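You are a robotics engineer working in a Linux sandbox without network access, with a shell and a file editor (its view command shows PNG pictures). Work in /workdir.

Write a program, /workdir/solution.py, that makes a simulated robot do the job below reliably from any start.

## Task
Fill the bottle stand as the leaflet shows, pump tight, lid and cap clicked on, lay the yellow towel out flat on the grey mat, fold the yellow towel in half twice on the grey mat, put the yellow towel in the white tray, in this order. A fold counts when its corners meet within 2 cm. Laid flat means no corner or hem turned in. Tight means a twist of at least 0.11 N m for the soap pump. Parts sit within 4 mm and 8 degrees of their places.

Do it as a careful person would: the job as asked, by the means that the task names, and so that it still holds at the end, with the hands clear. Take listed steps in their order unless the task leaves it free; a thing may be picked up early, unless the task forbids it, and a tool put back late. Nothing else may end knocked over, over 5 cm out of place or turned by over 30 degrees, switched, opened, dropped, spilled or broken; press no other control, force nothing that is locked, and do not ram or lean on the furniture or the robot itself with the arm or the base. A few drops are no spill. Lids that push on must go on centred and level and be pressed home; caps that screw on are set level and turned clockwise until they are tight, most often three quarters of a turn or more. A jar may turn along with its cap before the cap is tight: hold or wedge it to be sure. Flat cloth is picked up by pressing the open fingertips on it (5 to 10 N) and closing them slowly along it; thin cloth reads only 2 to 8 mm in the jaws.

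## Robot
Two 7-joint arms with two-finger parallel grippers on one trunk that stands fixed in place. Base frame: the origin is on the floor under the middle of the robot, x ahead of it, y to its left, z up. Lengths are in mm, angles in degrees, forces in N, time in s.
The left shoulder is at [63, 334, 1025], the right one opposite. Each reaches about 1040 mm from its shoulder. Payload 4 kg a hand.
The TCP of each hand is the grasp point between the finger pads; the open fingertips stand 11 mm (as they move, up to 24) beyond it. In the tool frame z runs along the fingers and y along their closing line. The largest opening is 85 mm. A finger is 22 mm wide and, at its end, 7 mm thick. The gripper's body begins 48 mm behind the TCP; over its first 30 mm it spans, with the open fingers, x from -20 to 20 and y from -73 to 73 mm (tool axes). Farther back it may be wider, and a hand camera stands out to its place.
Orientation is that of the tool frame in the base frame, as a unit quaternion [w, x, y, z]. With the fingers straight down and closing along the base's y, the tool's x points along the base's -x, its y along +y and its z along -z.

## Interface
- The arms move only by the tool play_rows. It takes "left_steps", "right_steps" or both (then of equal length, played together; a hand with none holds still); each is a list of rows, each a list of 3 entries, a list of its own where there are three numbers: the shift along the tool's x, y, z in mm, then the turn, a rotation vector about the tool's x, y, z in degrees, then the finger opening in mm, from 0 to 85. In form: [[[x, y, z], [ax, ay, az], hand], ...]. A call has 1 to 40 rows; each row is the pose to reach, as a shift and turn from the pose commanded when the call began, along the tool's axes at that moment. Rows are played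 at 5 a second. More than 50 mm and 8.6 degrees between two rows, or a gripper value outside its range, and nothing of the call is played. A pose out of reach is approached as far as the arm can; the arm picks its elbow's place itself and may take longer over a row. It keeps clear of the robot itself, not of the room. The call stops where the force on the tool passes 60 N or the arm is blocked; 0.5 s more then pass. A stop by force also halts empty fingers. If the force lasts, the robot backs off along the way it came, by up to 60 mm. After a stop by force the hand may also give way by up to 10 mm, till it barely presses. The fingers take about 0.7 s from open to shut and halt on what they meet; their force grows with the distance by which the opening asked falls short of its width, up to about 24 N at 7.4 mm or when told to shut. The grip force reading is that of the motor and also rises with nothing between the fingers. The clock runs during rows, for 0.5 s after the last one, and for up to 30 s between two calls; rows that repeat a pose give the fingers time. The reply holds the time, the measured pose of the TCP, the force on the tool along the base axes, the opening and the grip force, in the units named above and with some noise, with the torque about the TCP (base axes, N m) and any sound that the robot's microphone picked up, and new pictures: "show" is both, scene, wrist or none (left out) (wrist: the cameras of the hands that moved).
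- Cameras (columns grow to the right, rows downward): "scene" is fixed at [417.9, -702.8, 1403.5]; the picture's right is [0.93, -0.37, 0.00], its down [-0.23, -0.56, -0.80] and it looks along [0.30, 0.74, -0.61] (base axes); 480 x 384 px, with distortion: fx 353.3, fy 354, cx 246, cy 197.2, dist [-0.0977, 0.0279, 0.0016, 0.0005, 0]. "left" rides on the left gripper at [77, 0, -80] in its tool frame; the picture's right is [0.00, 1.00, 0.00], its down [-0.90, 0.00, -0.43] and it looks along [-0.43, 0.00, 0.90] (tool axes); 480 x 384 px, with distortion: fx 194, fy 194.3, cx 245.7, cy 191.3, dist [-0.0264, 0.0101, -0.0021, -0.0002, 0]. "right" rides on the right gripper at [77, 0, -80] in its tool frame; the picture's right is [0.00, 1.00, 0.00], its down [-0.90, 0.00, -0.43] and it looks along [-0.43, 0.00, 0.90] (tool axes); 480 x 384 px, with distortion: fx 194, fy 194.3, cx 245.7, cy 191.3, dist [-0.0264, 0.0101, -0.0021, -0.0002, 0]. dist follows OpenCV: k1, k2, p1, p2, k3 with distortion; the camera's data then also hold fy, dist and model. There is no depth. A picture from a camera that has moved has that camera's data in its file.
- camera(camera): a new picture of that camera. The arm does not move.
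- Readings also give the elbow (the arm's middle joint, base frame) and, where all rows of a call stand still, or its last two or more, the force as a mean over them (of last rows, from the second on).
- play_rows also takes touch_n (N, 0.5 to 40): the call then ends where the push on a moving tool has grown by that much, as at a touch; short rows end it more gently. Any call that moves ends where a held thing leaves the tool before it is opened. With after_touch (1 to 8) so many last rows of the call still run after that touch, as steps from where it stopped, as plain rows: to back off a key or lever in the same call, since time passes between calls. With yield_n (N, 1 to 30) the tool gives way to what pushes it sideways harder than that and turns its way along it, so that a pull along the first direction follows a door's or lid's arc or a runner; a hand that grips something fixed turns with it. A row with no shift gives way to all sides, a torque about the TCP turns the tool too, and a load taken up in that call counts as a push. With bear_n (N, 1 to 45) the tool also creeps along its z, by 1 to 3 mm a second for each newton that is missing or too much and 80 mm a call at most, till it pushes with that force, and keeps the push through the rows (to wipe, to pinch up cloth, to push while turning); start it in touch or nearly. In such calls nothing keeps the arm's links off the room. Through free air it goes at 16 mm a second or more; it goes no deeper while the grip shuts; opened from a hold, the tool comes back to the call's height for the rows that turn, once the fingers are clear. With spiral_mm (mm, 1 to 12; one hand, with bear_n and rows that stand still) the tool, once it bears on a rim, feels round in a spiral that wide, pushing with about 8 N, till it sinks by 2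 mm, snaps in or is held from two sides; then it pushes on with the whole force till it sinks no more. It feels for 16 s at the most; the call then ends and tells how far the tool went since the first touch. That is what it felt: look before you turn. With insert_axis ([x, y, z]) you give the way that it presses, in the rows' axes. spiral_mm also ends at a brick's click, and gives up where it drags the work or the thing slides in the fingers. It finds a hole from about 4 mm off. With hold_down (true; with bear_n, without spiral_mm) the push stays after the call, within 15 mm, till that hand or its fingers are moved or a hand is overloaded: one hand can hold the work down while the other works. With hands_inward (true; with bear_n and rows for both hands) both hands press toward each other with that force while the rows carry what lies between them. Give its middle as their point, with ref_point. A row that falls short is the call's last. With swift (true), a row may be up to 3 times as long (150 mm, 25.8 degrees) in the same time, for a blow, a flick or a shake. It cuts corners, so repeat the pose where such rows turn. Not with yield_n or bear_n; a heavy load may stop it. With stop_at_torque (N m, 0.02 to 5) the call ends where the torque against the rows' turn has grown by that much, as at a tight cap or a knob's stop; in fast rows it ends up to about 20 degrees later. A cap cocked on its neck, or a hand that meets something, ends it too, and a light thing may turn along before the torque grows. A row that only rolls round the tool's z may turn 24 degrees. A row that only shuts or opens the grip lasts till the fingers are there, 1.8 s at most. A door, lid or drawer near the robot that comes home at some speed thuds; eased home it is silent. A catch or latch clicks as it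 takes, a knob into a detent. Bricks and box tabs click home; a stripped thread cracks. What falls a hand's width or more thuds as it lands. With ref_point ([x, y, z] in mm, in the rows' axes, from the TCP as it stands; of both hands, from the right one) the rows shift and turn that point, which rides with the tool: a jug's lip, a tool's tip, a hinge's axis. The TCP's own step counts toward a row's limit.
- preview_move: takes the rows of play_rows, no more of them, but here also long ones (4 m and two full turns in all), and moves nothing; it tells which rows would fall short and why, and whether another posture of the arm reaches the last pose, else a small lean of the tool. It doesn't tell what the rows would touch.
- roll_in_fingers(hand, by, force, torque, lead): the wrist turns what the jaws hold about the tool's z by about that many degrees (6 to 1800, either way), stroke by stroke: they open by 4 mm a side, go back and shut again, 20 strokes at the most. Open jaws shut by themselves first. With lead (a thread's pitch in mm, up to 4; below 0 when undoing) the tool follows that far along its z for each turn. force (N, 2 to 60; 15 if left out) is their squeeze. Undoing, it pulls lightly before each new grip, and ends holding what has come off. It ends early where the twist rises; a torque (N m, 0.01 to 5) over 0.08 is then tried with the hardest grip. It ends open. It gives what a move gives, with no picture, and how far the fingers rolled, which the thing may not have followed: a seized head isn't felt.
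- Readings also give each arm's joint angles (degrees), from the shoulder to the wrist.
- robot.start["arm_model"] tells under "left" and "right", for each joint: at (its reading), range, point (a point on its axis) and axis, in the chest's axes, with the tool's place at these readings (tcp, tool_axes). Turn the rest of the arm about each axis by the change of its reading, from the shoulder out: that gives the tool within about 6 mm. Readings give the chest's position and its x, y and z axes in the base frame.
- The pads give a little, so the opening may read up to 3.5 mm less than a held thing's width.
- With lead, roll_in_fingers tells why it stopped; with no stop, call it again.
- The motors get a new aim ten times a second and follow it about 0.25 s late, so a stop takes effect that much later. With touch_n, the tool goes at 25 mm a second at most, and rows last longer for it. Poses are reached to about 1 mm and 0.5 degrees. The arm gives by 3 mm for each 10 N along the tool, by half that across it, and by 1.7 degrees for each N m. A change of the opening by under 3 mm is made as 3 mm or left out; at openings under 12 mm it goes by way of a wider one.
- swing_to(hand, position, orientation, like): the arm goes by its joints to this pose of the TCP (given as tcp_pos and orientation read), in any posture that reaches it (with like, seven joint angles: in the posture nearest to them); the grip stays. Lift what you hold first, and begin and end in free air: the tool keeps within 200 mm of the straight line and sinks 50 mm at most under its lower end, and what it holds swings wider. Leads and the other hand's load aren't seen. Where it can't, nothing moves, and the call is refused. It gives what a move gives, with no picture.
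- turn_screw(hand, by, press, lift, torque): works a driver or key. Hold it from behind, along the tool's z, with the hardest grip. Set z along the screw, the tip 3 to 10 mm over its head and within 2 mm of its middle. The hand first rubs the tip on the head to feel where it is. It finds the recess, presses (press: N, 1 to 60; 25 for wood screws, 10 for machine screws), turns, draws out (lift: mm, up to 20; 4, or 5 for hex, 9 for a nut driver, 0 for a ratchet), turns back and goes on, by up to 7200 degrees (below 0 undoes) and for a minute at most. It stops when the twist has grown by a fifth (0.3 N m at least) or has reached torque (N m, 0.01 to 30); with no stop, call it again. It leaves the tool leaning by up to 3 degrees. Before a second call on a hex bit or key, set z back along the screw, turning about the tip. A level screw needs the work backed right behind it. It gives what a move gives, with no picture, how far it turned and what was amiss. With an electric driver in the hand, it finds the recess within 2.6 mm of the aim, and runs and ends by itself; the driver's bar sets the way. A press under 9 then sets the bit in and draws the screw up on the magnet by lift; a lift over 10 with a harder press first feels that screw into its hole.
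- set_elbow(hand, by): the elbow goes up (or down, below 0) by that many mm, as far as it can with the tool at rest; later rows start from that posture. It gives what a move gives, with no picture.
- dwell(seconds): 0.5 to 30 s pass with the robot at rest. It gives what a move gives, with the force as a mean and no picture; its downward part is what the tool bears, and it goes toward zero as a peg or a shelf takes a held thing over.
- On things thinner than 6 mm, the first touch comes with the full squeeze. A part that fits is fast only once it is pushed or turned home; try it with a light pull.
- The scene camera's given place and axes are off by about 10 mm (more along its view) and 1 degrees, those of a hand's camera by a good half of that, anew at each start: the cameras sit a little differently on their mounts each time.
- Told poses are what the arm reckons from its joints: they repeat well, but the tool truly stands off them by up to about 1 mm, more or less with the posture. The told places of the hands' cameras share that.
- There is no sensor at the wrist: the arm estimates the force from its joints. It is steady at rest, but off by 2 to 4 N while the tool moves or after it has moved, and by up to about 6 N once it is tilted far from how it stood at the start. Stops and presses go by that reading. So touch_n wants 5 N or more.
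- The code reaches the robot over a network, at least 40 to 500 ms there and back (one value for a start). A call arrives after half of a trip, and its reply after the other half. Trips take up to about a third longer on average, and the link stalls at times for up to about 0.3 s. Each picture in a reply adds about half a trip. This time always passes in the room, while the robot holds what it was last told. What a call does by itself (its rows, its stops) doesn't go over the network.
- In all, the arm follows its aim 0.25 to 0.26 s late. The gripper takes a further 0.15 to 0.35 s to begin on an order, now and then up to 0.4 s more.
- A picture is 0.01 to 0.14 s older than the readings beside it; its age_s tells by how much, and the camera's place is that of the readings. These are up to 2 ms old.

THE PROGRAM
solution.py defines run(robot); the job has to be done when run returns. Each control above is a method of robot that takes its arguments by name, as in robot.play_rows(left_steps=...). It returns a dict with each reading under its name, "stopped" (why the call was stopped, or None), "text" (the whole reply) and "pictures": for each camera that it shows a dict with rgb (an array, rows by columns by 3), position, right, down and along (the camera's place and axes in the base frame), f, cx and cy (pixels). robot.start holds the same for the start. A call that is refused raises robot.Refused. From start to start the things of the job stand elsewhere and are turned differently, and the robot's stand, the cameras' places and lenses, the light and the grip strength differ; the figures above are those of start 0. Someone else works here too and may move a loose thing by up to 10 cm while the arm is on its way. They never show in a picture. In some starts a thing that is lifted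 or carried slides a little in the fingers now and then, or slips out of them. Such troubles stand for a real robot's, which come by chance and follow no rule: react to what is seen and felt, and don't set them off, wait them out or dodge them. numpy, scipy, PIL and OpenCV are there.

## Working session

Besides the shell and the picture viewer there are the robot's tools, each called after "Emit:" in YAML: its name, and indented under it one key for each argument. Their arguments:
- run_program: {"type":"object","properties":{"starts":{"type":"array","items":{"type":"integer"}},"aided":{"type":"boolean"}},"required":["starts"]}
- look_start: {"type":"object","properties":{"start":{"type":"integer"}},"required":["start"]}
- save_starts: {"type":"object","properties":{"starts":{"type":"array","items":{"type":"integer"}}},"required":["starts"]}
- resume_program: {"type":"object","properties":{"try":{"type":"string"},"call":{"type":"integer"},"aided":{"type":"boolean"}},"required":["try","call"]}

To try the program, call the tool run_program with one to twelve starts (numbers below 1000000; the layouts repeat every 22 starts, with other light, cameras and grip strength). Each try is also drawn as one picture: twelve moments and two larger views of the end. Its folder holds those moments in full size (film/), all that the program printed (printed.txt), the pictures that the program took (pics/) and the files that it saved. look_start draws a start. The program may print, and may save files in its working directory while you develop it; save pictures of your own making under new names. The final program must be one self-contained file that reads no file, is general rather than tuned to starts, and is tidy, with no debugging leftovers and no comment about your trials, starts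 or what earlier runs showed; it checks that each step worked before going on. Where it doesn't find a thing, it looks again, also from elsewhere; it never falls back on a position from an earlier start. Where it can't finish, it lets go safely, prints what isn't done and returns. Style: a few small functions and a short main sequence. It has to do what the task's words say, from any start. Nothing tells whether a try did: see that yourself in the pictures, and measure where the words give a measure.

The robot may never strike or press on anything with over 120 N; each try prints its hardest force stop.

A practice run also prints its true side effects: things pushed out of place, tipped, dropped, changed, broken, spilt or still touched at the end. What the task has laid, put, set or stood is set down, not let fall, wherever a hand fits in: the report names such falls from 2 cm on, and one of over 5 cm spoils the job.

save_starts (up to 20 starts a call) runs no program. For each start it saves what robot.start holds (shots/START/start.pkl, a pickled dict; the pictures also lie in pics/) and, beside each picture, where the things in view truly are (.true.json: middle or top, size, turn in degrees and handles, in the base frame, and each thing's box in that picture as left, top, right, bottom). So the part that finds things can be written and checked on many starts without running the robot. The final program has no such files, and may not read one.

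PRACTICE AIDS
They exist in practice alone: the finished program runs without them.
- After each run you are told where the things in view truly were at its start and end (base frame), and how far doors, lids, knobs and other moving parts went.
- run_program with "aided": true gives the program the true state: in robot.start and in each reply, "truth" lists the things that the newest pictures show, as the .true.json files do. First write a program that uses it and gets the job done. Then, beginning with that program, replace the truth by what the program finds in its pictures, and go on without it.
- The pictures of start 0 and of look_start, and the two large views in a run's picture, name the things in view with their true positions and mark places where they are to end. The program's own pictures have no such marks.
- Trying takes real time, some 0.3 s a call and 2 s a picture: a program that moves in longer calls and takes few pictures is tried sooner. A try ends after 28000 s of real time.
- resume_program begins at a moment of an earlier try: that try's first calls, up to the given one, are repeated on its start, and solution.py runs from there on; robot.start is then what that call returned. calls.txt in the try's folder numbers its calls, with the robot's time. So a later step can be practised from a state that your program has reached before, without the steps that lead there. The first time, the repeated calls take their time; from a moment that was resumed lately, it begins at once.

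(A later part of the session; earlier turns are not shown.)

```bash
cd /workdir && sed -n 1,330p dev/m_towel.py
```

```text
# ---------------------------------------------------------------- the towel

HEM_EDGE, PLAIN_EDGE, SIDE = 292.0, 312.0, 302.0
PIXEL, MAP_REACH = 2.0, 640
YELLOW = colour((255, 300), (0.7, 9), (30, 999))
Corner = namedtuple("Corner", "p inward hem score")
Edge = namedtuple("Edge", "ends inward score")
Pinch = namedtuple("Pinch", "point axes opening sweep thick most")
K = dict(drag_inset=36, stretch=1, d1=34, k1=2, skew1=0, side1=16, apex1=90, end1=16, open1=24, shear=8, step=6, most=30,
         least2=6, d2=40, w2=54, thick2=8.5, slant2=15, k2=-9, along2=72, apex2=100, end2=22, open2=28,
         diag3=0, pu=75, pv=16, w3=85, force3=10, height3=10, least3=3, rise3=40, end3=7, beyond3=5, press3=6, force4=6, retreat=((15, 2), (35, 7), (45, 35), (45, 70)))


def reddish(rgb):
    return rgb[..., 0] > 135


def crossing(p, way, other, other_way):
    """Where two lines meet."""
    return p + way * np.linalg.lstsq(np.c_[way, -other_way], other - p, rcond=None)[0][0]


class Cloth:
    """The towel's outline as the views show it on a map, and the corners and edges on it."""

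    def __init__(self, views, plane, tray):
        self.plane, grid = plane, plane.grid(MAP_REACH, PIXEL)
        yellow, bright = (np.fmin.reduce([view.votes(grid, test) for view in views]) for test in (YELLOW, reddish))
        self.yellow, unseen = ndimage.binary_opening(yellow > 0), np.isnan(yellow)
        hems = (bright > 0) & (ndimage.distance_transform_edt(~self.yellow) < 8.5) & (abs(tray.local(grid)[..., :2]).max(-1) > 128)
        cloth = cv2.morphologyEx((self.yellow | hems).astype(np.uint8), cv2.MORPH_CLOSE, cv2.getStructuringElement(cv2.MORPH_ELLIPSE, (11, 11)))
        ring = max(cv2.findContours(cloth, cv2.RETR_EXTERNAL, cv2.CHAIN_APPROX_NONE)[0], key=cv2.contourArea, default=None)
        self.area = 0.0 if ring is None else cv2.contourArea(ring) * PIXEL ** 2
        self.whole, self.corners = False, []
        if self.area > 3000:
            columns, rows = ring[:, 0].T
            self.whole = ndimage.binary_dilation(unseen, iterations=2)[rows, columns].mean() < 0.02
            points = grid[np.r_[rows, rows[0]], np.r_[columns, columns[0]]]
            run = np.r_[0, np.cumsum(norm(np.diff(points, axis=0)))]
            self.ring = np.stack([np.interp(np.arange(0, run[-1], PIXEL), run, c) for c in points.T], -1)
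            self.middle = grid[cv2.drawContours(np.zeros_like(cloth), [ring], 0, 1, -1) > 0].mean(0)
            self.corners = sorted(self.find_corners(), key=lambda corner: -corner.score)

    def cells(self, points):
        return tuple(np.clip((self.plane.local(points)[..., :2] + MAP_REACH) / PIXEL, 0, len(self.yellow) - 1).round().astype(int).T)

    def find_corners(self):
        """Bends of the outline; the towel's own corners are square and sharp, with the white hem along one arm."""
        ring = self.ring
        back, ahead = (unit(np.roll(ring, shift, 0) - ring) for shift in (15, -15))
        bend = np.where(np.cross(ahead, back)[:, 2] > 0, (back * ahead).sum(1), -1)
        for k in np.nonzero((bend > -0.7) & (bend == ndimage.maximum_filter1d(bend, 25, mode="wrap")))[0]:
            arms = [ring[(k + side * np.arange(4, 26)) % len(ring)] for side in (1, -1)]
            ways = [unit(arm[11:].mean(0) - arm[:11].mean(0)) for arm in arms]
            p = crossing(arms[0].mean(0), ways[0], arms[1].mean(0), ways[1])
            white = [1 - min(self.yellow[self.cells(arm[6:] + depth * side * cross(UP, way))].mean() for depth in (5, 9, 12))
                     for arm, way, side in zip(arms, ways, (1, -1))]
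            score = 1 - abs(angle_between(*ways) - 90) / 45 - norm(p - ring[k]) / 30 - 0.5 * (1 - abs(white[0] - white[1]))
            yield Corner(p if norm(p - ring[k]) < 12 else ring[k], unit(back[k] + ahead[k]), ways[np.argmax(white)], score)

    def edges(self):
        """Straight stretches of the outline; the towel's own edges run along its stripes or square to them."""
        ring, smooth = self.ring, ndimage.gaussian_filter(self.yellow.astype(np.float32), 1.5)
        slope = (ndimage.sobel(smooth, 0) + 1j * ndimage.sobel(smooth, 1)) * np.exp(1j * np.radians(heading(self.plane.R[:, 0])))
        bends = [norm(ring[:, :2] - p).argmin() for p in cv2.approxPolyDP(ring[:, None, :2].astype(np.float32), 5, True)[:, 0]]
        edges = []
        for first, last in product(bends, repeat=2):
            piece = np.roll(ring, -first, 0)[:(last - first) % len(ring) + 1]
            inward = cross(UP, level(piece[-1] - piece[0]))
            if 175 < norm(piece[-1] - piece[0]) < 340 and abs((piece - piece[0]) @ inward).max() < 17:
                stripes = slope[self.cells(piece[8:-8] + np.arange(9, 26, 2)[:, None, None] * inward)] * np.exp(-1j * np.radians(heading(inward)))
                square = (abs(stripes) ** 2 * np.cos(4 * np.angle(stripes))).sum() / ((abs(stripes) ** 2).sum() + 10)
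                corners = [next((corner for corner in self.corners if norm(corner.p - p) < 18), Corner(p, 0, 0, 0)) for p in piece[[0, -1]]]
                ends = np.array([corner.p for corner in corners])
                edges.append(Edge(ends, inward, min(1, norm(ends[1] - ends[0]) / SIDE) + 0.6 * (square - 1) + 0.3 * sum(max(0, c.score) for c in corners)))
        return [edge for edge in edges if edge.score > 0.35 and not any(other.score > edge.score and other.inward @ edge.inward > 0.9 for other in edges)]

    def length(self, first, second):
        """The length that the towel's edge has between two of its corners."""
        way = unit(second.p - first.p)
        return HEM_EDGE if abs(first.hem @ way) + abs(second.hem @ way) > 1 else PLAIN_EDGE

    def bounds(self, quad):
        """The four corners of the outline, whose sides should run about as those of the given ones do."""
        quad, lines = quad + self.middle - quad.mean(0), []
        for k in range(4):
            side = frame((quad[k - 1] + quad[k]) / 2, heading(quad[k] - quad[k - 1]))
            along, across, _ = side.local(self.ring).T
            near = (abs(along) < 0.4 * norm(quad[k] - quad[k - 1])) & (abs(across) < 50)
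            slope, offset = np.polyfit(along[near], across[near], 1) if near.sum() > 10 else (0, 0)
            lines.append((side.at(0, offset), side.R @ (1, slope, 0)))
        return np.array([crossing(*lines[k], *lines[(k + 1) % 4]) for k in range(4)])

    def sides(self):
        """The four corners in turn and what each side lacks of its length, if the towel shows four and nearly all its area."""
        corners = sorted(self.corners[:4], key=lambda corner: heading(corner.p - self.middle))
        if len(corners) < 4 or min(corner.score for corner in corners) < 0.2 or self.area < 0.95 * HEM_EDGE * PLAIN_EDGE:
            return None, None
        short = [self.length(corners[k - 1], corners[k]) - norm(corners[k].p - corners[k - 1].p) for k in range(4)]
        log('FLAT', np.array(short), norm(corners[0].p - corners[2].p) - norm(corners[1].p - corners[3].p), self.area / HEM_EDGE / PLAIN_EDGE)
        return np.array([corner.p for corner in corners]), np.array(short)


def tips_at(point, R, opening=0):
    """The place of the TCP that has the fingertips astride a point, their lowest edge at its height."""
    return point - tip_length(opening) * R[:, 2] + (9 * abs(R[2, 0]) + abs(R[2, 1]) * opening / 2) * UP


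def slant_for(opening, thick, most):
    """The slant that has the outer finger on the mat while the inner one is on cloth so thick."""
    return min(most, np.degrees(np.arcsin(thick / (opening + 7))))


def pinch_at(hand, point, azimuth, opening=44, sweep=0 * UP, thick=0, most=0):
    """A pinch with the camera toward the azimuth that leans that way as little as the arm's reach allows."""
    for tilt in sorted(range(-40, 57, 4), key=abs):
        R = lean(heading(sweep), slant_for(opening, thick, most)) @ aim(azimuth, tilt)
        if min(hand.ease(tips_at(point + rise * UP, R), R, 38) for rise in (0, 30)) > 0.2:
            break
    return Pinch(point + 9 * np.clip(8 * R[2, 0], -1, 1) * at_height(R[:, 0], 0), R, opening, sweep, thick, most)


def pinch_across(hand, point, inward, side, opening=44, thick=0, most=0):
    """A pinch in which the inner finger pins the cloth at the point while the outer one sweeps its edge up against it."""
    return pinch_at(hand, point - opening / 2 * inward, heading(inward) + side, opening, opening / 2 * inward, thick, most)


def held_way(hand, steps):
    """Poses of the tool that take pinched cloth through points, each with about the given axes."""
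    return [(tips_at(point, R), R) for point, R in ((point, hand.within_reach(point + 30 * UP, axes)) for point, axes in steps)]


def arc(start, end, apex):
    """Points on the way of an edge that is folded over."""
    return [start + (end - start) * share + rise * apex * UP
            for share, rise in ((0.1, 0.5), (0.35, 1), (0.6, 1), (0.88, 0.5), (1, 0))]


def halved(quad):
    """The corners that bound a cloth once its first two are laid on the other two; those come first."""
    a, b, c, d = quad
    return np.array([d, c, (b + c) / 2, (a + d) / 2])


def descent(end, way, length, drag):
    """Points on the way of hanging cloth that is laid down backward and drawn taut."""
    return [end + (length * ahead + drag * rest) * way + (length * rise + 7) * UP for ahead, rest, rise in (
        (1, 1, 1.07), (0.7, 0.8, 0.87), (0.4, 0.55, 0.66), (0.16, 0.35, 0.38), (0.03, 0.25, 0.14), (0, 0, 0.03), (0, 0, 0))]


def hung_way(hand, pinch, down, twist):
    """Poses of the tool that lift pinched cloth clear, turn it and lay it down along a descent."""
    start, azimuth = pinch.point + pinch.sweep, heading(pinch.axes[:, 0])
    steps = [(start + (down[0] - start) * (share, share, share ** 0.6), share) for share in (0.15, 0.4, 0.7, 1)] + [(p, 1) for p in down]
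    return held_way(hand, [(p, aim(azimuth + share * twist)) for p, share in steps])


def trailed(start, way, end, last_way):
    """Points on a curve that sets out one way and arrives another, each with the turn of a cloth that trails behind."""
    span, tail, course = norm(end - start), start - 60 * way, []
    for share in np.linspace(0, 1, 15)[1:]:
        p = sum(weight * share ** k * (1 - share) ** (3 - k) * q for k, (weight, q) in enumerate(
            zip((1, 3, 3, 1), (start, start + 0.25 * span * way, end - 0.55 * span * last_way, end))))
        tail = p - 60 * level(p - tail)
        course.append((p, wrap(heading(p - tail) - heading(way))))
    return course


class Laundry:
    """The towel and its tray. A plan is {hand: (pinch, way)}."""

    def __init__(self, rig, mat, things):
        self.rig, self.mat, self.top = rig, mat, mat.p[2]
        self.side = np.sign(mat.local(things[0].p)[1])
        self.spot = frame(mat.p + 18 * level(rig.other(rig.nearest(mat.p)).shoulder - mat.p), heading(mat.R[:, 0]))
        self.where = mat.at(150, -260 * self.side)
        self.tray = Thing("white tray", [(block((-115, 115), (-115, 115), (21, 25)), WHITE)], sides=4)
        self.walls = Body([Solid(block((111, 115), (-115, 115), (0, 25)) @ turn(a * UP)) for a in range(0, 360, 90)])
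        self.obstacles = [*things, self.walls, leaflet(mat.at(200, 205 * self.side), mat.R)]
        for hand in rig.hands:
            outward = np.sign(hand.shoulder[1]) * max(35, np.sign(hand.shoulder[1]) * hand.bearing(mat.p) + 25)
            hand.rest = hand.shoulder + 400 * toward(outward) + 10 * UP, aim(outward, 10)
        self.find_tray()

    def stow(self, *hands):
        for hand in hands:
            if norm(hand.p - hand.rest[0]) > 20:
                self.rig.fly(hand, *hand.rest, 85, self.top + 190)

    def views(self, target, above=330):
        hand = self.rig.nearest(target)
        self.stow(self.rig.other(hand))
        return [look(hand, target, hand.bearing(target) + side, 70, above, self.top + HEADROOM) for side in (-30, 30)]

    def see(self, height=3, above=330):
        """The towel, from where it was last, else from other places."""
        places = [self.mat.at(0, 0), self.mat.at(100, -330 * self.side), self.mat.at(-100, -350 * self.side), self.mat.at(200, 0)]
        for place in places + places:
            self.cloth = Cloth(self.views(self.where, above), frame(self.mat.p + height * UP, heading(self.mat.R[:, 0])), self.tray)
            self.where, above = at_height(self.cloth.middle, self.top) if self.cloth.area > 3000 else place, 360
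            if self.cloth.whole:
                self.note(self.cloth)
                return self.cloth
        raise Trouble("the towel is not to be seen")

    def close_corner(self, hand, corner, height=3):
        """A corner of the outline as a close view shows it."""
        view = look(hand, corner, hand.bearing(corner), 15, 210, self.top + 105)
        cloth = Cloth([view], frame(self.mat.p + height * UP, heading(self.mat.R[:, 0])), self.tray)
        if cloth.area < 3000 or norm(cloth.ring - corner).min() > 30:
            raise Trouble("the towel has moved")
        nearest = min((found.p for found in cloth.corners if norm(found.p - corner) < 20), key=lambda p: norm(p - corner), default=corner)
        self.mark(corner, nearest)
        return nearest

    # Handling

    def rate(self, plan, apart=True):
        """How well the arms can follow a plan: 1 is with ease, under 0 not at all."""
        poses = {hand: [(tips_at(at_height(pinch.point, self.top + 3), pinch.axes, pinch.opening), pinch.axes), *way] for hand, (pinch, way) in plan.items()}
        scores = [4 * hand.ease(p, R, 25) for hand in plan for p, R in poses[hand]]
        if min(scores) > 0:
            for hand, (pinch, _) in plan.items():
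                points = np.concatenate([hand_points(p, R, 10 if k else pinch.opening) for k, (p, R) in enumerate(poses[hand])])
                scores += [(body.gap(points) - 4) / 20 for body in self.obstacles]
            for pair in zip(*(poses.get(hand, repeat(hand.rest)) for hand in self.rig.hands)) if apart else []:
                scores.append((cdist(*(hand.spine(*pose) for hand, pose in zip(self.rig.hands, pair))).min() - 120) / 60)
                scores += [(cdist(*(hand_points(*pose, 44) for pose in pair)).min() - 30) / 60] if norm(pair[0][0] - pair[1][0]) < 400 else []
        tilt = max(angle_between(R[:, 2], -UP) for hand in plan for _, R in (poses[hand][0], poses[hand][-1]))
        return min(scores) if min(scores) <= 0 else min(0.4, *scores) * (1 - tilt / 100)

    def slide_fingers(self, hand, pinch, start, end):
        """Rows that shut or open the fingers from one width to another about the inner one, the outer one keeping down on the mat."""
        inner = np.sign(pinch.sweep @ pinch.axes[:, 1])

        def tip(R, width):
            return inner * width / 2 * R[:, 1] + bool(pinch.thick) * tip_length(width) * R[:, 2]

        steps = int(abs(end - start) / K['step'] + 1) if pinch.thick else 4 if inner else 1
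        widths = np.linspace(start, end, steps + 1)[1:] if pinch.thick or not inner else start * np.array([0.78, 0.56, 0.34, 0])
        slants = [slant_for(width, pinch.thick, pinch.most) - np.degrees(np.arcsin(inner * hand.R[2, 1])) for width in widths]
        axes = [lean(heading(inner * hand.R[:, 1]), np.clip(slant, -8 * k, 8 * k)) @ hand.R for k, slant in enumerate(slants, 1)]
        rows = [(hand.p + tip(hand.R, start) - tip(R, width), R, width * (width > max(12, pinch.thick))) for R, width in zip(axes, widths)]
        return rows + rows[-1:] * (3 if inner else 1)

    def pinch(self, plan, force=8, height=3):
        """Presses the open fingers on the cloth, shuts them and lifts a little; tells what each hand holds."""
        rig = self.rig
        self.stow(*(hand for hand in rig.hands if hand not in plan or len(plan) > 1 and norm(hand.p - plan[rig.other(hand)][0].point) < 350))
        for hand, ((point, R, opening, *_), _) in plan.items():
            rig.fly(hand, tips_at(point + 45 * UP, R, opening), R, opening, self.top + 170)
        rig.follow({hand: [(tips_at(point + height * UP, R, opening), R, None)] for hand, ((point, R, opening, *_), _) in plan.items()}, step=15)
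        for hand, (pinch, _) in plan.items():
            rows = [(hand.p, hand.R, pinch.opening)] * int(3 + height / 5) + self.slide_fingers(hand, pinch, pinch.opening, pinch.thick)
            rig.play({hand: rows}, bear_n=force, insert_axis=(-UP @ hand.R).tolist())
            log('SHUT', (hand.p + tip_length(hand.read("width")) * hand.R[:, 2])[2] - self.top, np.degrees(np.arcsin(hand.R[2, 1])), hand.read("width"))
        rig.play({hand: [(hand.p + lift * UP, hand.R, 0) for lift in (8, 16, 16)] for hand in plan})
        log('PINCH', {hand.name: float(hand.read("width")) for hand in plan}); self.phase('pinched')
        return np.array([hand.read("width") for hand in plan])

    def carry(self, ways):
        self.rig.follow({hand: [(p, R, 0) for p, R in way] for hand, way in ways.items()}, step=28)
        log('HELD', {hand.name: (float(hand.read("width")), hand.read("ft_force").tolist()) for hand in ways})
        if min(hand.read("width") for hand in ways) < 1.5:
            raise Trouble("the towel has slipped out of the fingers")

    def release(self, plan, opening, away=0 * UP):
        """Opens the fingers, low over the table, and draws them off the cloth; raised hands first go back."""
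        if min(hand.p[2] for hand in plan) > self.top + 70:
            self.rig.play(self.rig.tracks({hand: [(*way[0], None), (at_height(way[0][0], self.top + 60), None, None)] for hand, (_, way) in plan.items()}, 28.0, 7.0))
        self.phase('carried')
        self.rig.play({hand: [(hand.p + abs(hand.R[2, 1]) * opening / 2 * UP, hand.R, opening)] * 5 for hand in plan})
        self.phase('opened')
        self.withdraw(plan, away)

    def withdraw(self, hands, away=0 * UP):
        self.rig.play(self.rig.tracks({hand: [(p, hand.within_reach(p, hand.R), None) for p in (hand.p + run * away + rise * UP for run, rise in K['retreat'])]
            for hand in hands}, 40.0, 7.0))

    # Laying out

    def lay_plan(self, edge, way, hands):
        """Lifts the towel by both ends of an edge and lays it down so that it reaches out that way from the hands."""
        start, twist = frame(edge.ends.mean(0), heading(edge.inward)), wrap(heading(way) - heading(edge.inward))
        down = descent(self.spot.p - SIDE / 2 * way, way, SIDE - 30, 30)
        steps = [(start.p + (down[0] - start.p) * (0.25, 0.25, 0.4), 0.2), (start.p + (down[0] - start.p) * (0.6, 0.6, 0.8), 0.6),
                 *((p, 1) for p in down)]

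        @lru_cache(None)
        def part(number, side):
            hand, aside, across = hands[number], start.local(edge.ends[number])[1], abs(side) == 90
            held, azimuth = np.array([K['d1'] if across else 26, aside - np.sign(aside) * (16 if across else 26), 0]), heading(edge.inward) + side
            pinch = pinch_across(hand, start.place(held), edge.inward, side) if across else pinch_at(hand, start.place(held), azimuth)
            plan = {hand: (pinch, held_way(hand, [(p + turn(share * twist * UP) @ start.R @ held, aim(azimuth + share * twist)) for p, share in steps]))}
            return plan if self.rate(plan, False) > 0.03 else None

        for sides in sorted(product((90, -90, 45, -45, 135, -135, 0, 180), repeat=2), key=lambda sides: abs(np.abs(sides) - 90).sum() + 0.1 * (sides[1] - sides[0])):
            if part(0, sides[0]) and part(1, sides[1]) and self.rate({**part(0, sides[0]), **part(1, sides[1])}) > 0.03:
                return {**part(0, sides[0]), **part(1, sides[1])}
        return None

    def drag_plan(self, corner, hand, aside, deeper, peel):
        """Draws the towel by a corner across the mat, lifting it clear first where it lies in the way."""
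        end, way = self.spot.at(-122, 122 * self.side), self.spot.R @ unit([1, -self.side, 0])
        point, twist = corner.p + (K['drag_inset'] + deeper) * corner.inward, wrap(heading(way) - heading(corner.inward))
        pinch = pinch_across(hand, point + 14 * corner.inward, corner.inward, aside, 56) if peel else pinch_at(hand, point, hand.bearing(point) + aside, 48)
        if (point - end) @ way < 250 or abs(twist) > 80:
            return {hand: (pinch, hung_way(hand, pinch, descent(end, way, 390, 0), 0))}
        steps = [(point + 30 * UP, 0), (point + (end - point) * 0.4 + 105 * UP, 7), (end + 8 * way + 45 * UP, 11), (end - 8 * way + 25 * UP, 11), (end + 9 * UP, 11)]
        return {hand: (pinch, held_way(hand, [(p, aim(heading(pinch.axes[:, 0]) + turned)) for p, turned in steps]))}

    def choices(self, cloth, peel):
        """Ways to open the towel out: their worth, the places that they take hold of, and how to plan them."""
        on_mat = abs(self.mat.local(cloth.middle)[:2]).max() < 230
        for edge, azimuth in product(cloth.edges() if on_mat else [], range(0, 360, 90)):
            way = self.spot.R @ toward(azimuth)
            twist, first = angle_between(way, edge.inward), cross(UP, unit(way + edge.inward))
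            hands = sorted(self.rig.hands, key=lambda hand: -hand.shoulder @ first)
            if twist < 105:
                yield 1 + edge.score - twist / 600 + 0.1 * way @ self.spot.R[:, 0], edge.ends, partial(self.lay_plan, edge, way, hands)
        for corner, hand, aside, deeper in product(cloth.corners, self.rig.hands, (0, 45, -45, 90, -90), (0, 12, 24, 36)):
            toward_mat = 0 if on_mat else 0.4 * corner.inward @ self.spot.R @ unit([1, -self.side, 0])
            worth = corner.score + toward_mat - abs(aside) / 600 - deeper / 150 - norm(corner.p - hand.shoulder) / 4000
            yield worth, [corner.p], partial(self.drag_plan, corner, hand, aside, deeper, False)
            if peel and abs(aside) == 90 and not deeper:
                yield worth + 0.4, [corner.p], partial(self.drag_plan, corner, hand, aside, deeper, True)

    def lay(self, plan):
```

```bash
cd /workdir && sed -n 330,540p dev/m_towel.py; cat dev/xt.py dev/x20.py dev/devlog.py
```

```text
    def lay(self, plan):
        """Lifts the pinched edge, draws it taut, lets it stop swinging and lays the towel down."""
        self.carry({hand: way[:3] for hand, (_, way) in plan.items()})
        first, second = plan
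        apart, slack = level(first.p - second.p), np.clip(PLAIN_EDGE - 30 - norm(first.p - second.p), 0, 50) * K['stretch']
        stop = self.rig.play(self.rig.tracks({first: [(first.p + slack / 2 * apart, None, 0)] + [(None, None, 0)] * 4,
                                              second: [(second.p - slack / 2 * apart, None, 0)] + [(None, None, 0)] * 4}, 3.0, 7.0), touch_n=5)
        log('STRETCH', slack, bool(stop), [(hand.p - way[2][0]).round().tolist() for hand, (_, way) in plan.items()], [hand.read("ft_force").tolist() for hand in plan])
        self.carry({hand: [(p + ((hand.p - way[2][0]) @ apart) * apart, R) for p, R in way[3:]] for hand, (_, way) in plan.items()})

    def flatten(self, liked=()):
        """Lays the towel out on the mat till all of it is seen to lie flat there; gives its corners."""
        spurned, area, stuck = [], 0, bool(len(liked))
        for attempt in range(24):
            cloth = self.see()
            quad, short = cloth.sides()
            if quad is not None:
                skew = norm(quad[0] - quad[2]) - norm(quad[1] - quad[3])
                if short.max() < 15 + attempt / 2 and abs(skew) < 45 and abs(self.mat.local(quad)[:, :2]).max() < 193 + attempt:
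                    return quad
                liked = quad[[short.argmax() - 1, short.argmax()]] if short.max() > 15 and area > 0.94 * cloth.area else ()
            if area and cloth.area < area + 3000:
                spurned, stuck = spurned[-4:] + ends, stuck or cloth.area < 70000
            elif area:
                spurned = []

            def rank(choice):
                return sum(worth * (norm(p - q) < 45) for p in choice[1] for worth, places in ((0.3, spurned), (-0.5, liked)) for q in places) - choice[0]

            for worth, places, make in sorted(self.choices(cloth, stuck and cloth.area < 70000), key=rank):
                plan = make()
                if plan and self.rate(plan) > 0.03:
                    break
            else:
                raise Trouble("no corner of the towel is within reach")
            log('PLAN', 'lay' if len(plan) > 1 else 'drag', worth, self.rate(plan), [p[:2].round().tolist() for p in places],
                [(h.name, round(heading(pinch.axes[:, 0])), bool(pinch.sweep.any()), way[-1][0].round().tolist()) for h, (pinch, way) in plan.items()])
            area, liked, ends = 0, (), [at_height(way[-1][0], self.top) for _, way in plan.values()]
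            try:
                if self.pinch(plan).min() < 2:
                    raise Trouble("the fingers missed the towel")
                self.where = self.spot.p
                self.lay(plan) if len(plan) > 1 else self.carry({hand: way for hand, (_, way) in plan.items()})
                area = cloth.area
            except Trouble as trouble:
                log('TROUBLE', trouble)
                spurned = spurned[-8:] + [*places, *places]
            self.release(plan, 44)
        raise Trouble("the towel does not lie flat")

    # Folding

    def fold_plans(self, hand, start, end, depth, spring, apex, opening=44, thick=0, first=0, slant=0):
        """Ways for a hand to pinch across the edge at the start and to lay that edge down at the end, the fingers turning with it."""
        way = level(end - start)
        for side in 90, -90:
            pinch = pinch_across(hand, start + depth * way, way, side, opening, thick, first)
            axes = [lean(heading(way), first - share * (first + slant)) @ aim(heading(way) + side, np.degrees(np.arcsin(pinch.axes[2, 0]))) for share in (0, 0.25, 0.6, 0.9, 1)]
            held = pinch.point + pinch.sweep
            yield pinch, held_way(hand, zip(arc(held, held + end - start - (depth + spring) * way, apex), axes))

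    def first_fold(self, quad, shear=0 * UP):
        """The best plan that lays the first two corners on the other two, and its worth."""
        a, b, c, d = quad
        inset, way = K['side1'] * level(b - a), level(c + d - a - b)
        plans = [dict(zip(self.rig.hands, pair)) for pair in product(*(
            list(self.fold_plans(hand, start + side * inset, end + side * inset + shear + K['end1'] * UP, K['d1'],
                                 K['d1'] - K['k1'] + K['skew1'] * side * np.sign(shear @ inset), K['apex1']))
            for hand, start, end, side in zip(self.rig.hands, (a, b), (d, c), (1, -1))))]
        return max(((self.rate(plan) * (1.2 + 0.2 * way @ self.spot.R[:, 0]), plan) for plan in plans), key=itemgetter(0))

    def second_fold(self, half):
        """The best plan that lays the first corner of the halved towel on the second, and its worth, the way to the tray counted."""
        a, b, c, d = half
        inset = K['along2'] * level(c + d - a - b)
        plans = [(first + slant / 2, {hand: part}) for hand, first, slant in product(self.rig.hands, (30, 21, 13), (K['slant2'], 0)) for part in self.fold_plans(
            hand, a + inset, b + inset + K['end2'] * UP, K['d2'], K['d2'] - K['k2'] - slant / 8, K['apex2'], K['w2'], K['thick2'], first, slant)]
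        return max(((self.rate(plan) * (slant / 38) ** 2 * (1 - abs(pinch.axes[2, 0])) ** 3, plan) for slant, plan in plans for pinch, _ in plan.values()), key=itemgetter(0))

    def fold(self, plan, least, opening, height=3):
        pinch = next(iter(plan.values()))[0]
        log('PLAN fold', self.rate(plan), heading(pinch.sweep), [(h.name, round(heading(p.axes[:, 0])), round(angle_between(p.axes[:, 2], -UP)), p.most, round(angle_between(w[-1][1][:, 2], -UP))) for h, (p, w) in plan.items()])
        if self.rate(plan) < -0.1:
            raise Trouble("the towel does not lie within reach")
        try:
            if self.pinch(plan, 8, height).min() < least:
                raise Trouble("the fingers missed a layer of the towel")
            self.carry({hand: way for hand, (_, way) in plan.items()})
        finally:
            self.release(plan, opening, level(pinch.sweep) * (norm(next(iter(plan)).p - pinch.point) > 100))

    def fold_once(self, quad):
        """Folds the flat towel with both hands; gives the corners that should now bound it, the next to be moved first."""
        quad = max((np.roll(quad[::step], k, 0) for k, step in product(range(4), (1, -1))), key=lambda turned: self.first_fold(turned)[0])
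        for k in 3, 2, 0, 1:
            quad[k] = self.close_corner(self.rig.hands[k in (1, 2)], quad[k])
        half = max((halved(quad), halved(quad)[[1, 0, 3, 2]]), key=lambda turned: self.second_fold(turned)[0])
        self.fold(self.first_fold(quad, K['shear'] * level(half[1] - half[0]))[1], 2, K['open1'])
        self.where = half.mean(0)
        return half

    def fold_twice(self, half):
        """Folds the halved towel with one hand; gives the corners that should now bound it, the towel's own first."""
        hand, = self.second_fold(half)[1]
        self.stow(self.rig.other(hand))
        half = np.array([self.close_corner(hand, p, 8) for p in half[1::-1]][::-1] + [*half[2:]])
        self.fold(self.second_fold(half)[1], K['least2'], K['open2'], 6)
        quarter = halved(half[[0, 3, 2, 1]])
        self.where = quarter.mean(0)
        return quarter

    def unfold(self, quarter):
        """Takes the upper layers by their free edge and lays the towel out halved; gives where its own corners should be."""
        inward, plans = level(quarter[3] - quarter[0]), []
        for hand, side, azimuth in product(self.rig.hands, (90, -90), range(0, 360, 90)):
            way, pinch = self.spot.R @ toward(azimuth), pinch_across(hand, quarter[:2].mean(0) + 42 * inward, inward, side, 50)
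            twist = wrap(heading(way) - heading(inward))
            plan, own = {hand: (pinch, hung_way(hand, pinch, descent(self.spot.p - 115 * way, way, 265, 20), twist))}, turn(twist * UP) @ level(quarter[0] - quarter[1])
            plans.append((self.rate(plan) - 0.1 * own @ self.spot.R[:, 0] - abs(twist) / 3000, plan, [self.spot.p + 75 * own + end * way for end in (-145, 145)]))
        worth, plan, corners = max(plans, key=itemgetter(0))
        log('PLAN unfold', worth, self.rate(plan), [h.name for h in plan], [c[:2].round().tolist() for c in corners])
        try:
            if self.pinch(plan, 6, 16).min() < 2:
                raise Trouble("the fingers missed the towel")
            self.carry({hand: way for hand, (_, way) in plan.items()})
        finally:
            self.release(plan, 44)
        self.where = self.spot.p
        return corners

    def grip_on(self, quarter):
        """Where the folded towel is taken, and the way in which it is drawn from there."""
        along, inward = level(quarter[3] - quarter[2]), level(quarter[1] - quarter[2])
        pull = -level(inward + K['diag3'] * along)
        return at_height(quarter[2] + K['pu'] * along + K['pv'] * inward, self.top + 7), pull

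    def slide(self, quarter, goal, twist):
        """Presses on the folded towel and slides it to a place, turning it; gives the corners that should now bound it."""
        middle, plans = at_height(quarter.mean(0), self.top + 10), []
        for hand, azimuth in product(self.rig.hands, range(0, 360, 30)):
            pinch = pinch_at(hand, middle, azimuth, 70)
            steps = [(middle + (at_height(goal, middle[2]) - middle) * min(1, 1.4 * share), aim(azimuth + twist * share ** 1.3)) for share in np.linspace(0, 1, 7)[1:]]
            plans.append({hand: (pinch, [(tips_at(p, R, 70), R) for p, R in ((p, hand.within_reach(p + 40 * UP, R)) for p, R in steps)])})
        plan = max(plans, key=lambda plan: self.rate(plan) - max(abs(R[2, 1]) for _, way in plan.values() for _, R in way))
        (hand, (pinch, way)), = plan.items()
        log('PLAN slide', self.rate(plan), hand.name, round(heading(pinch.axes[:, 0])), round(angle_between(pinch.axes[:, 2], -UP)), round(twist), [round(angle_between(R[:, 2], -UP)) for _, R in way])
        self.stow(self.rig.other(hand))
        self.rig.fly(hand, tips_at(pinch.point + 50 * UP, pinch.axes, 70), pinch.axes, 70, self.top + 170)
        self.rig.go(hand, tips_at(pinch.point + 8 * UP, pinch.axes, 70), step=15)
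        self.rig.press(hand, K['force4'])
        sunk = hand.p[2] - tips_at(pinch.point, pinch.axes, 70)[2]
        self.rig.play(self.rig.tracks({hand: [(p + sunk * UP, R, None) for p, R in way + way[-1:]]}, 20.0, 7.0), bear_n=K['force4'], insert_axis=(-UP @ hand.R).tolist())
        self.withdraw(plan)
        self.where = at_height(goal, self.top)
        return self.where + (quarter - quarter.mean(0)) @ turn(twist * UP).T

    def lifts(self, quarter, tray):
        """Plans that take the folded towel where all its layers join and trail it over the rim into the tray, each with its twist."""
        point, pull = self.grip_on(quarter)
        back = max((tray.R @ toward(azimuth + 45 * K['diag3']) for azimuth in range(0, 360, 90)), key=lambda way: way @ (quarter.mean(0) - tray.p + 40 * self.mat.R[:, 0]))
        end = at_height(tray.p - ((point - quarter.mean(0)) @ pull + K['beyond3']) * back, self.top + K['end3'])
        course = trailed(point, pull, end, -back)
        for hand, side in product(self.rig.hands, (0, 180)):
            steps = [(p + min(K['rise3'], 15 + norm(p - point), 0.9 * norm(p - end)) * UP, aim(heading(pull) + side + twist)) for p, twist in course]
            yield course[-1][1], {hand: (pinch_at(hand, point, heading(pull) + side, K['w3']), held_way(hand, steps))}

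    def best_lift(self, quarter, tray):
        return max(((self.rate(plan), plan, twist) for twist, plan in self.lifts(quarter, tray)), key=itemgetter(0))

    def find_tray(self):
        for target in (self.mat.at(-80, -350 * self.side), self.mat.at(80, -420 * self.side), self.mat.at(-80, -520 * self.side)):
            views = self.views(target)
            if find(self.tray, views, frame(target, 0).grid(400, 6.0), [(R, self.top - MAT_THICKNESS) for R, _ in self.tray.rests(0)], [],
                    [10, 10, 0.01, 0.01, 0.01, 5], (10, 4, 2)) > 0.3:
                self.walls.p, self.walls.R = self.tray.p, self.tray.R
                return self.tray
        raise Trouble("the white tray is not to be seen")

    def put_away(self, quarter, tray):
        """Lays the folded towel in the tray; gives the corners that should now bound it."""
        worth, plan, twist = self.best_lift(quarter, tray)
        (hand, (pinch, way)), = plan.items()
        log('PLAN tray', worth, self.rate(plan), hand.name, round(heading(pinch.axes[:, 0])), round(angle_between(pinch.axes[:, 2], -UP)), pinch.most, round(twist), way[-1][0].round().tolist())
        if self.rate(plan) < -0.1:
            raise Trouble("the towel does not lie within reach")
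        try:
            if self.pinch(plan, K['force3'], K['height3']).min() < K['least3']:
                raise Trouble("the fingers missed a layer of the towel")
            self.carry({hand: way})
        except Trouble:
            self.release(plan, pinch.opening)
            raise
        self.phase('carried')
        self.rig.press(hand, K['press3'])
        self.rig.play({hand: [(hand.p, hand.R, pinch.opening)] * 7}, bear_n=K['press3'], insert_axis=(-UP @ hand.R).tolist())
        self.phase('opened')
        self.withdraw(plan)
        self.where = at_height(tray.p, self.top)
        return self.where + (quarter - quarter.mean(0)) @ turn(twist * UP).T

    def note(self, cloth):
        pass

    def phase(self, tag):
        pass

    def mark(self, far, near):
        pass
def run(robot):
    robot = Spy(robot); rig = robot.rig = Rig(robot)
    try: job(robot, rig)
    except TimeoutError: log('TIME')
    except Exception: log(traceback.format_exc())

def begin(robot, rig):
    for h in rig.hands: rig.swing(h, *h.rest)
    mat, views = find_mat(rig), []
    for hand in reversed(rig.hands):
        if norm(hand.shoulder - mat.p) < 900:
            views += calibrate(hand, mat); rig.fly(hand, *hand.rest, 85, mat.p[2] + 190)
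            log('MAT', mat.p, heading(mat.R[:, 0]), hand.mount.round(2).tolist(), hand.gain.round(2).tolist())
    return mat, Bench(rig, mat, views)

def bottles(robot, rig, B, parts=None):
    B.survey()
    for part in parts or (B.jar, B.gargle, B.soap): B.bring(part)
    try: B.tighten()
    except Trouble as e: log('TROUBLE', e); B.let_go()
    for part in () if parts else (B.lid, B.cap):
        B.click(part); B.inspect(part)

def tc(robot): return np.array(robot.T['yellow towel']['own_corners'])

def towel_trials(robot, rig, W, choose, until):
    P = {}
    def note(cloth):
        c = tc(robot); log('SEEN', robot.n, robot.T['yellow towel']['lies_open'], f'{cloth.area / 292 / 312:.2f}', c[:, :2].astype(int).tolist(),
                           [(round(float(k.score), 2), int(norm(c[:, :2] - k.p[:2]).min())) for k in cloth.corners[:5]])
    def phase(tag):
        if K.get('phase') == 'fold' and K.get('second'):
            robot.camera(camera=min(rig.hands, key=lambda h: h.p[2]).name); P[tag] = tc(robot); log('PHASE', tag, robot.n)
    def mark(far, near):
        c = tc(robot); q = c[norm(c - far).argmin()]; m = np.array(robot.T['yellow towel']['centre'])
        s = np.sign(W.mat.local(q) - W.mat.local(m))[:2]
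        log('MARK', robot.n, int(far[2] - 744), (((far - q) @ W.mat.R)[:2] * s).round().astype(int).tolist(), (((near - q) @ W.mat.R)[:2] * s).round().astype(int).tolist(), s.astype(int).tolist())
    def check():
        if rig.reply['time_s'] > until: raise TimeoutError
    W.phase = phase; W.mark = mark; W.note = lambda cloth: (note(cloth), K.get('phase') == 'flat' and check())
    rnd = np.random.RandomState(START); trial = move = 0
    spread = lambda c: int(norm(c[:, None, :2] - c[None, :, :2]).max())
    def local(origin, x, y):
        F = frame(at_height(origin, 744), heading(x)); s = np.sign(F.R[:, 1] @ y)
        return lambda p: (F.local(np.asarray(p)) * (1, s, 1)).round().astype(int)
    stack = lambda c, q: local(c[0], q[0] + q[1] - q[2] - q[3], q[0] - q[1])
    def dump(tag, L, order, states, **more):
        log(tag, json.dumps(dict(n=robot.n, t=rig.reply['time_s'], **more, **{k: L(c[order]).tolist() for k, c in states.items()})))
    liked, folded = (), None
    def corner_views(q, oblique):
        hand = rig.nearest(q[0]); W.stow(rig.other(hand)); n = []
        look(hand, q[0], hand.bearing(q[0]), 10, 170, W.top + 70 + 35 * (not oblique)); n.append(robot.n)
        if oblique:
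            with suppress(Trouble): look(hand, q[0], heading(q[2] - q[0]), 165, 125, W.top + 42); n.append(robot.n)
        return n
    while True:
        trial += 1
        pick = choose(rnd, trial); K.update(pick); log('TRIAL', trial, rig.reply['time_s'], pick)
        try:
            K['phase'] = 'flat'
            for again in range(3 if folded is not None else 0):
                with suppress(Trouble): liked = W.unfold(folded)
                cloth = W.see(8)
                if cloth.area > 0.33 * 292 * 312 or not len(liked) == 0: break
            folded = None
            K['phase'] = 'flat'; quad = W.flatten(liked); liked = (); c0 = tc(robot); K['phase'] = 'fold'; P.clear()
            K['second'] = 1; keep = K['retreat']; K['retreat'] = K.get('retreat1', keep); want = W.fold_once(quad); K['retreat'] = keep
            half = W.see(8).bounds(want); c1 = tc(robot)
            L = local(want[:2].mean(0), want[0] + want[1] - want[2] - want[3], want[1] - want[0])
            l0 = L(c0); fix = sorted(np.argsort(l0[:, 0])[2:], key=lambda k: l0[k, 1]); mov = sorted(np.argsort(l0[:, 0])[:2], key=lambda k: l0[k, 1])
            dump('F1', L, fix + mov, dict(before=c0, **P, after=c1), v=pick['v1'], seen=L(half)[:, :2].tolist(), want=L(want)[:, :2].tolist(), ids=[int(k) for k in mov])
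            liked = half[:2]
            if norm(c1[mov] - c1[fix]).max() > 45: continue
            for again in range(3):
                P.clear()
                K['second'] = 1
                try: want = W.fold_twice(half); break
                except Trouble as e:
                    log('TROUBLE', e); half = W.see(8).bounds(half); c1 = tc(robot)
            else: continue
            K['second'] = 0; quarter = W.see(14, 280).bounds(want); c2 = tc(robot)
            L = local(want[0], want[0] + want[1] - want[2] - want[3], want[0] - want[1])
            k = int(L(c1[fix[1]])[0] > L(c1[fix[0]])[0]); order = [fix[k], mov[k], mov[1 - k], fix[1 - k]]
            dump('F2', L, order, dict(before=c1, **P, after=c2), v=pick['v2'], spread=spread(c2), seen=L(quarter)[:, :2].tolist(), want=L(want)[:, :2].tolist(),
                 quad=quarter.round().tolist(), order_=[int(k) for k in order], top=robot.T['yellow towel']['top_z'], pics=[])
            liked, folded, there = (), quarter, False
            K['second'] = 1
            for there in K['moves']:
                if spread(c2) > 60: break
                name, lift = next_lift(rnd, move); K.update(lift); move += 1; P.clear()
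                out = W.grip_on(quarter)[1]; goal = frame(quarter.mean(0) + 75 * out, heading(out) - 45 * K['diag3']) if there else W.tray
                L0 = stack(c2[order], quarter); before = L0(c2[order]); ok = True
                try:
                    if there == 2:
                        place = W.mat.at(*((-10, 70) if K['diag3'] else (-70, 70))); name = 'slide'
                        want = W.slide(quarter, place, wrap(heading(W.tray.p - place) + 10 * K['diag3'] - heading(out)))
                    else: want = W.put_away(quarter, goal)
                except Trouble as e: log('TROUBLE', e); want = quarter; ok = False
                folded = quarter = W.see(14, 280).bounds(want); s0, c2 = spread(c2), tc(robot)
                dump('F3', stack(c2[order], quarter), order, dict(after=c2, **{k: c for k, c in P.items() if k != 'pinched'}), v=name, ok=ok, spread=[s0, spread(c2)], before=before.tolist(),
                     pinched=L0(P['pinched'][order]).tolist() if 'pinched' in P else None, off=goal.local(np.array(robot.T['yellow towel']['centre']))[:2].round().tolist(), there=there,
                     top=robot.T['yellow towel']['top_z'], size=norm(quarter - np.roll(quarter, 1, 0)).round().tolist(), quad=quarter.round().tolist(), order_=[int(k) for k in order],
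                     pics=[])
                if norm(quarter - np.roll(quarter, 1, 0)).max() > 200: break
            if K.get('once'): return
        except Trouble as e:
            log('TROUBLE', e)
            if 'flat' in str(e) or 'seen' in str(e) or 'corner' in str(e): break

V1 = dict(A=dict(end1=16), B=dict(end1=24), C=dict(end1=16, retreat1=((10, 4), (20, 16), (24, 35), (24, 70))))
LIFTS = dict(S=dict(diag3=0, pu=75, pv=16, w3=85, height3=10), T=dict(diag3=0, pu=75, pv=22, w3=70, height3=10),
             X=dict(diag3=1, pu=42, pv=42, w3=85, height3=10), Y=dict(diag3=1, pu=19, pv=19, w3=85, height3=0))
TOWELS = (3, 10, 13, 18, 21, 5, 8, 16, 25, 32, 35, 54)
def choose(r, trial):
    k = TOWELS.index(START) + trial; b = 'ABC'[k % 3]
    return {**V1[b], 'v1': b, 'v2': 'C', 'moves': (2, 1, 1, 0), 'once': 1}
def next_lift(r, move):
    k = TOWELS.index(START)
    name = ('ST', 'XY')[k % 2][(k // 2 + move) % 2]
    return name, LIFTS[name]

def job(robot, rig):
    mat, B = begin(robot, rig)
    towel_trials(robot, rig, Laundry(rig, mat, [B.stand]), choose, 260)


# ---- development aids
import os, time, pickle, json, re, traceback
START = int(re.search(r'start(\d+)', os.getcwd()).group(1)) if re.search(r'start(\d+)', os.getcwd()) else -1
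_LOG = open('log.txt', 'a') if START >= 0 else None
np.set_printoptions(precision=1, suppress=True, linewidth=200)
def log(*a):
    print(*[round(float(x), 2) if isinstance(x, (float, np.floating)) else x for x in a], file=_LOG, flush=True)
class Spy:
    def __init__(s, robot):
        s._r = robot; s.start = robot.start; s.Refused = robot.Refused; s.n = 0; s.t0 = time.time(); s.last = robot.start; s.truth = robot.start.get('truth'); s.T = {}; s.rig = None
        s.note(s.truth)
    def note(s, truth):
        for t in truth or []: s.T.setdefault(t['name'], {}).update(t)
    def __getattr__(s, name):
        def call(**kw):
            try:
                r = getattr(s._r, name)(**kw)
            except s.Refused as e:
                log('REFUSED', name, e); raise
            s.n += 1
            if 'time_s' in r: s.last = r
            if r.get('truth') is not None: s.truth = r['truth']; s.note(s.truth)
            hs = [h for h in ('left', 'right') if h + '_steps' in kw or kw.get('hand') == h]
            o = {k: (v if not isinstance(v, list) else np.round(v, 2).tolist()) for k, v in kw.items() if not k.endswith('_steps')}
            msg = f"#{s.n} t={r.get('time_s')} rt={time.time()-s.t0:.0f} {name} {o}"
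            if 'time_s' in r:
                for h in hs:
                    msg += f" | {h[0]} n={len(kw.get(h+'_steps',[]))} p={r[h+'_tcp_pos']} w={r[h+'_width']} gf={r[h+'_grip_force']} F={r[h+'_ft_force']} Tz={r[h+'_torque'][2]} q={np.round(r[h+'_joint angles']).astype(int).tolist()}"
            extra = [l for l in r['text'].split('\n') if not re.match(r'(left_|right_|chest|time_s|taken|left joints allow|right joints allow)', l)]
            log(msg, *(['>>', *extra] if extra else []))
            for cam, pic in r['pictures'].items():
                os.makedirs('v', exist_ok=True)
                h = getattr(s.rig, cam, None)
                pickle.dump({'cam': cam, 'pic': pic, 'state': {k: v for k, v in s.last.items() if k not in ('pictures', 'arm_model', 'truth')}, 'truth': r.get('truth'),
                             'mount': h and h.mount, 'gain': h and h.gain}, open(f'v/{s.n:03d}_{cam}.pkl', 'wb'))
            return r
        return call
    def thing(s, name, key='centre'):
        return next((t for t in s.truth if t['name'] == name and key in t), None)
def report(robot, bench, tag, things=None):
    for t in things or bench.things:
        k = robot.T.get(t.name)
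        if k is None or t.p is None: log('TRUTH', tag, t.name, 'missing', t.p, k); continue
        q = t.local(t.points()); c = t.place((q.min(0) + q.max(0)) / 2)
        log('TRUTH', tag, t.name, 'err', c - k['centre'], 'yaw', wrap(heading(t.R[:, 0]) - k['yaw'] - 90), 'true', k['centre'], k['yaw'], k['tilt'])
```

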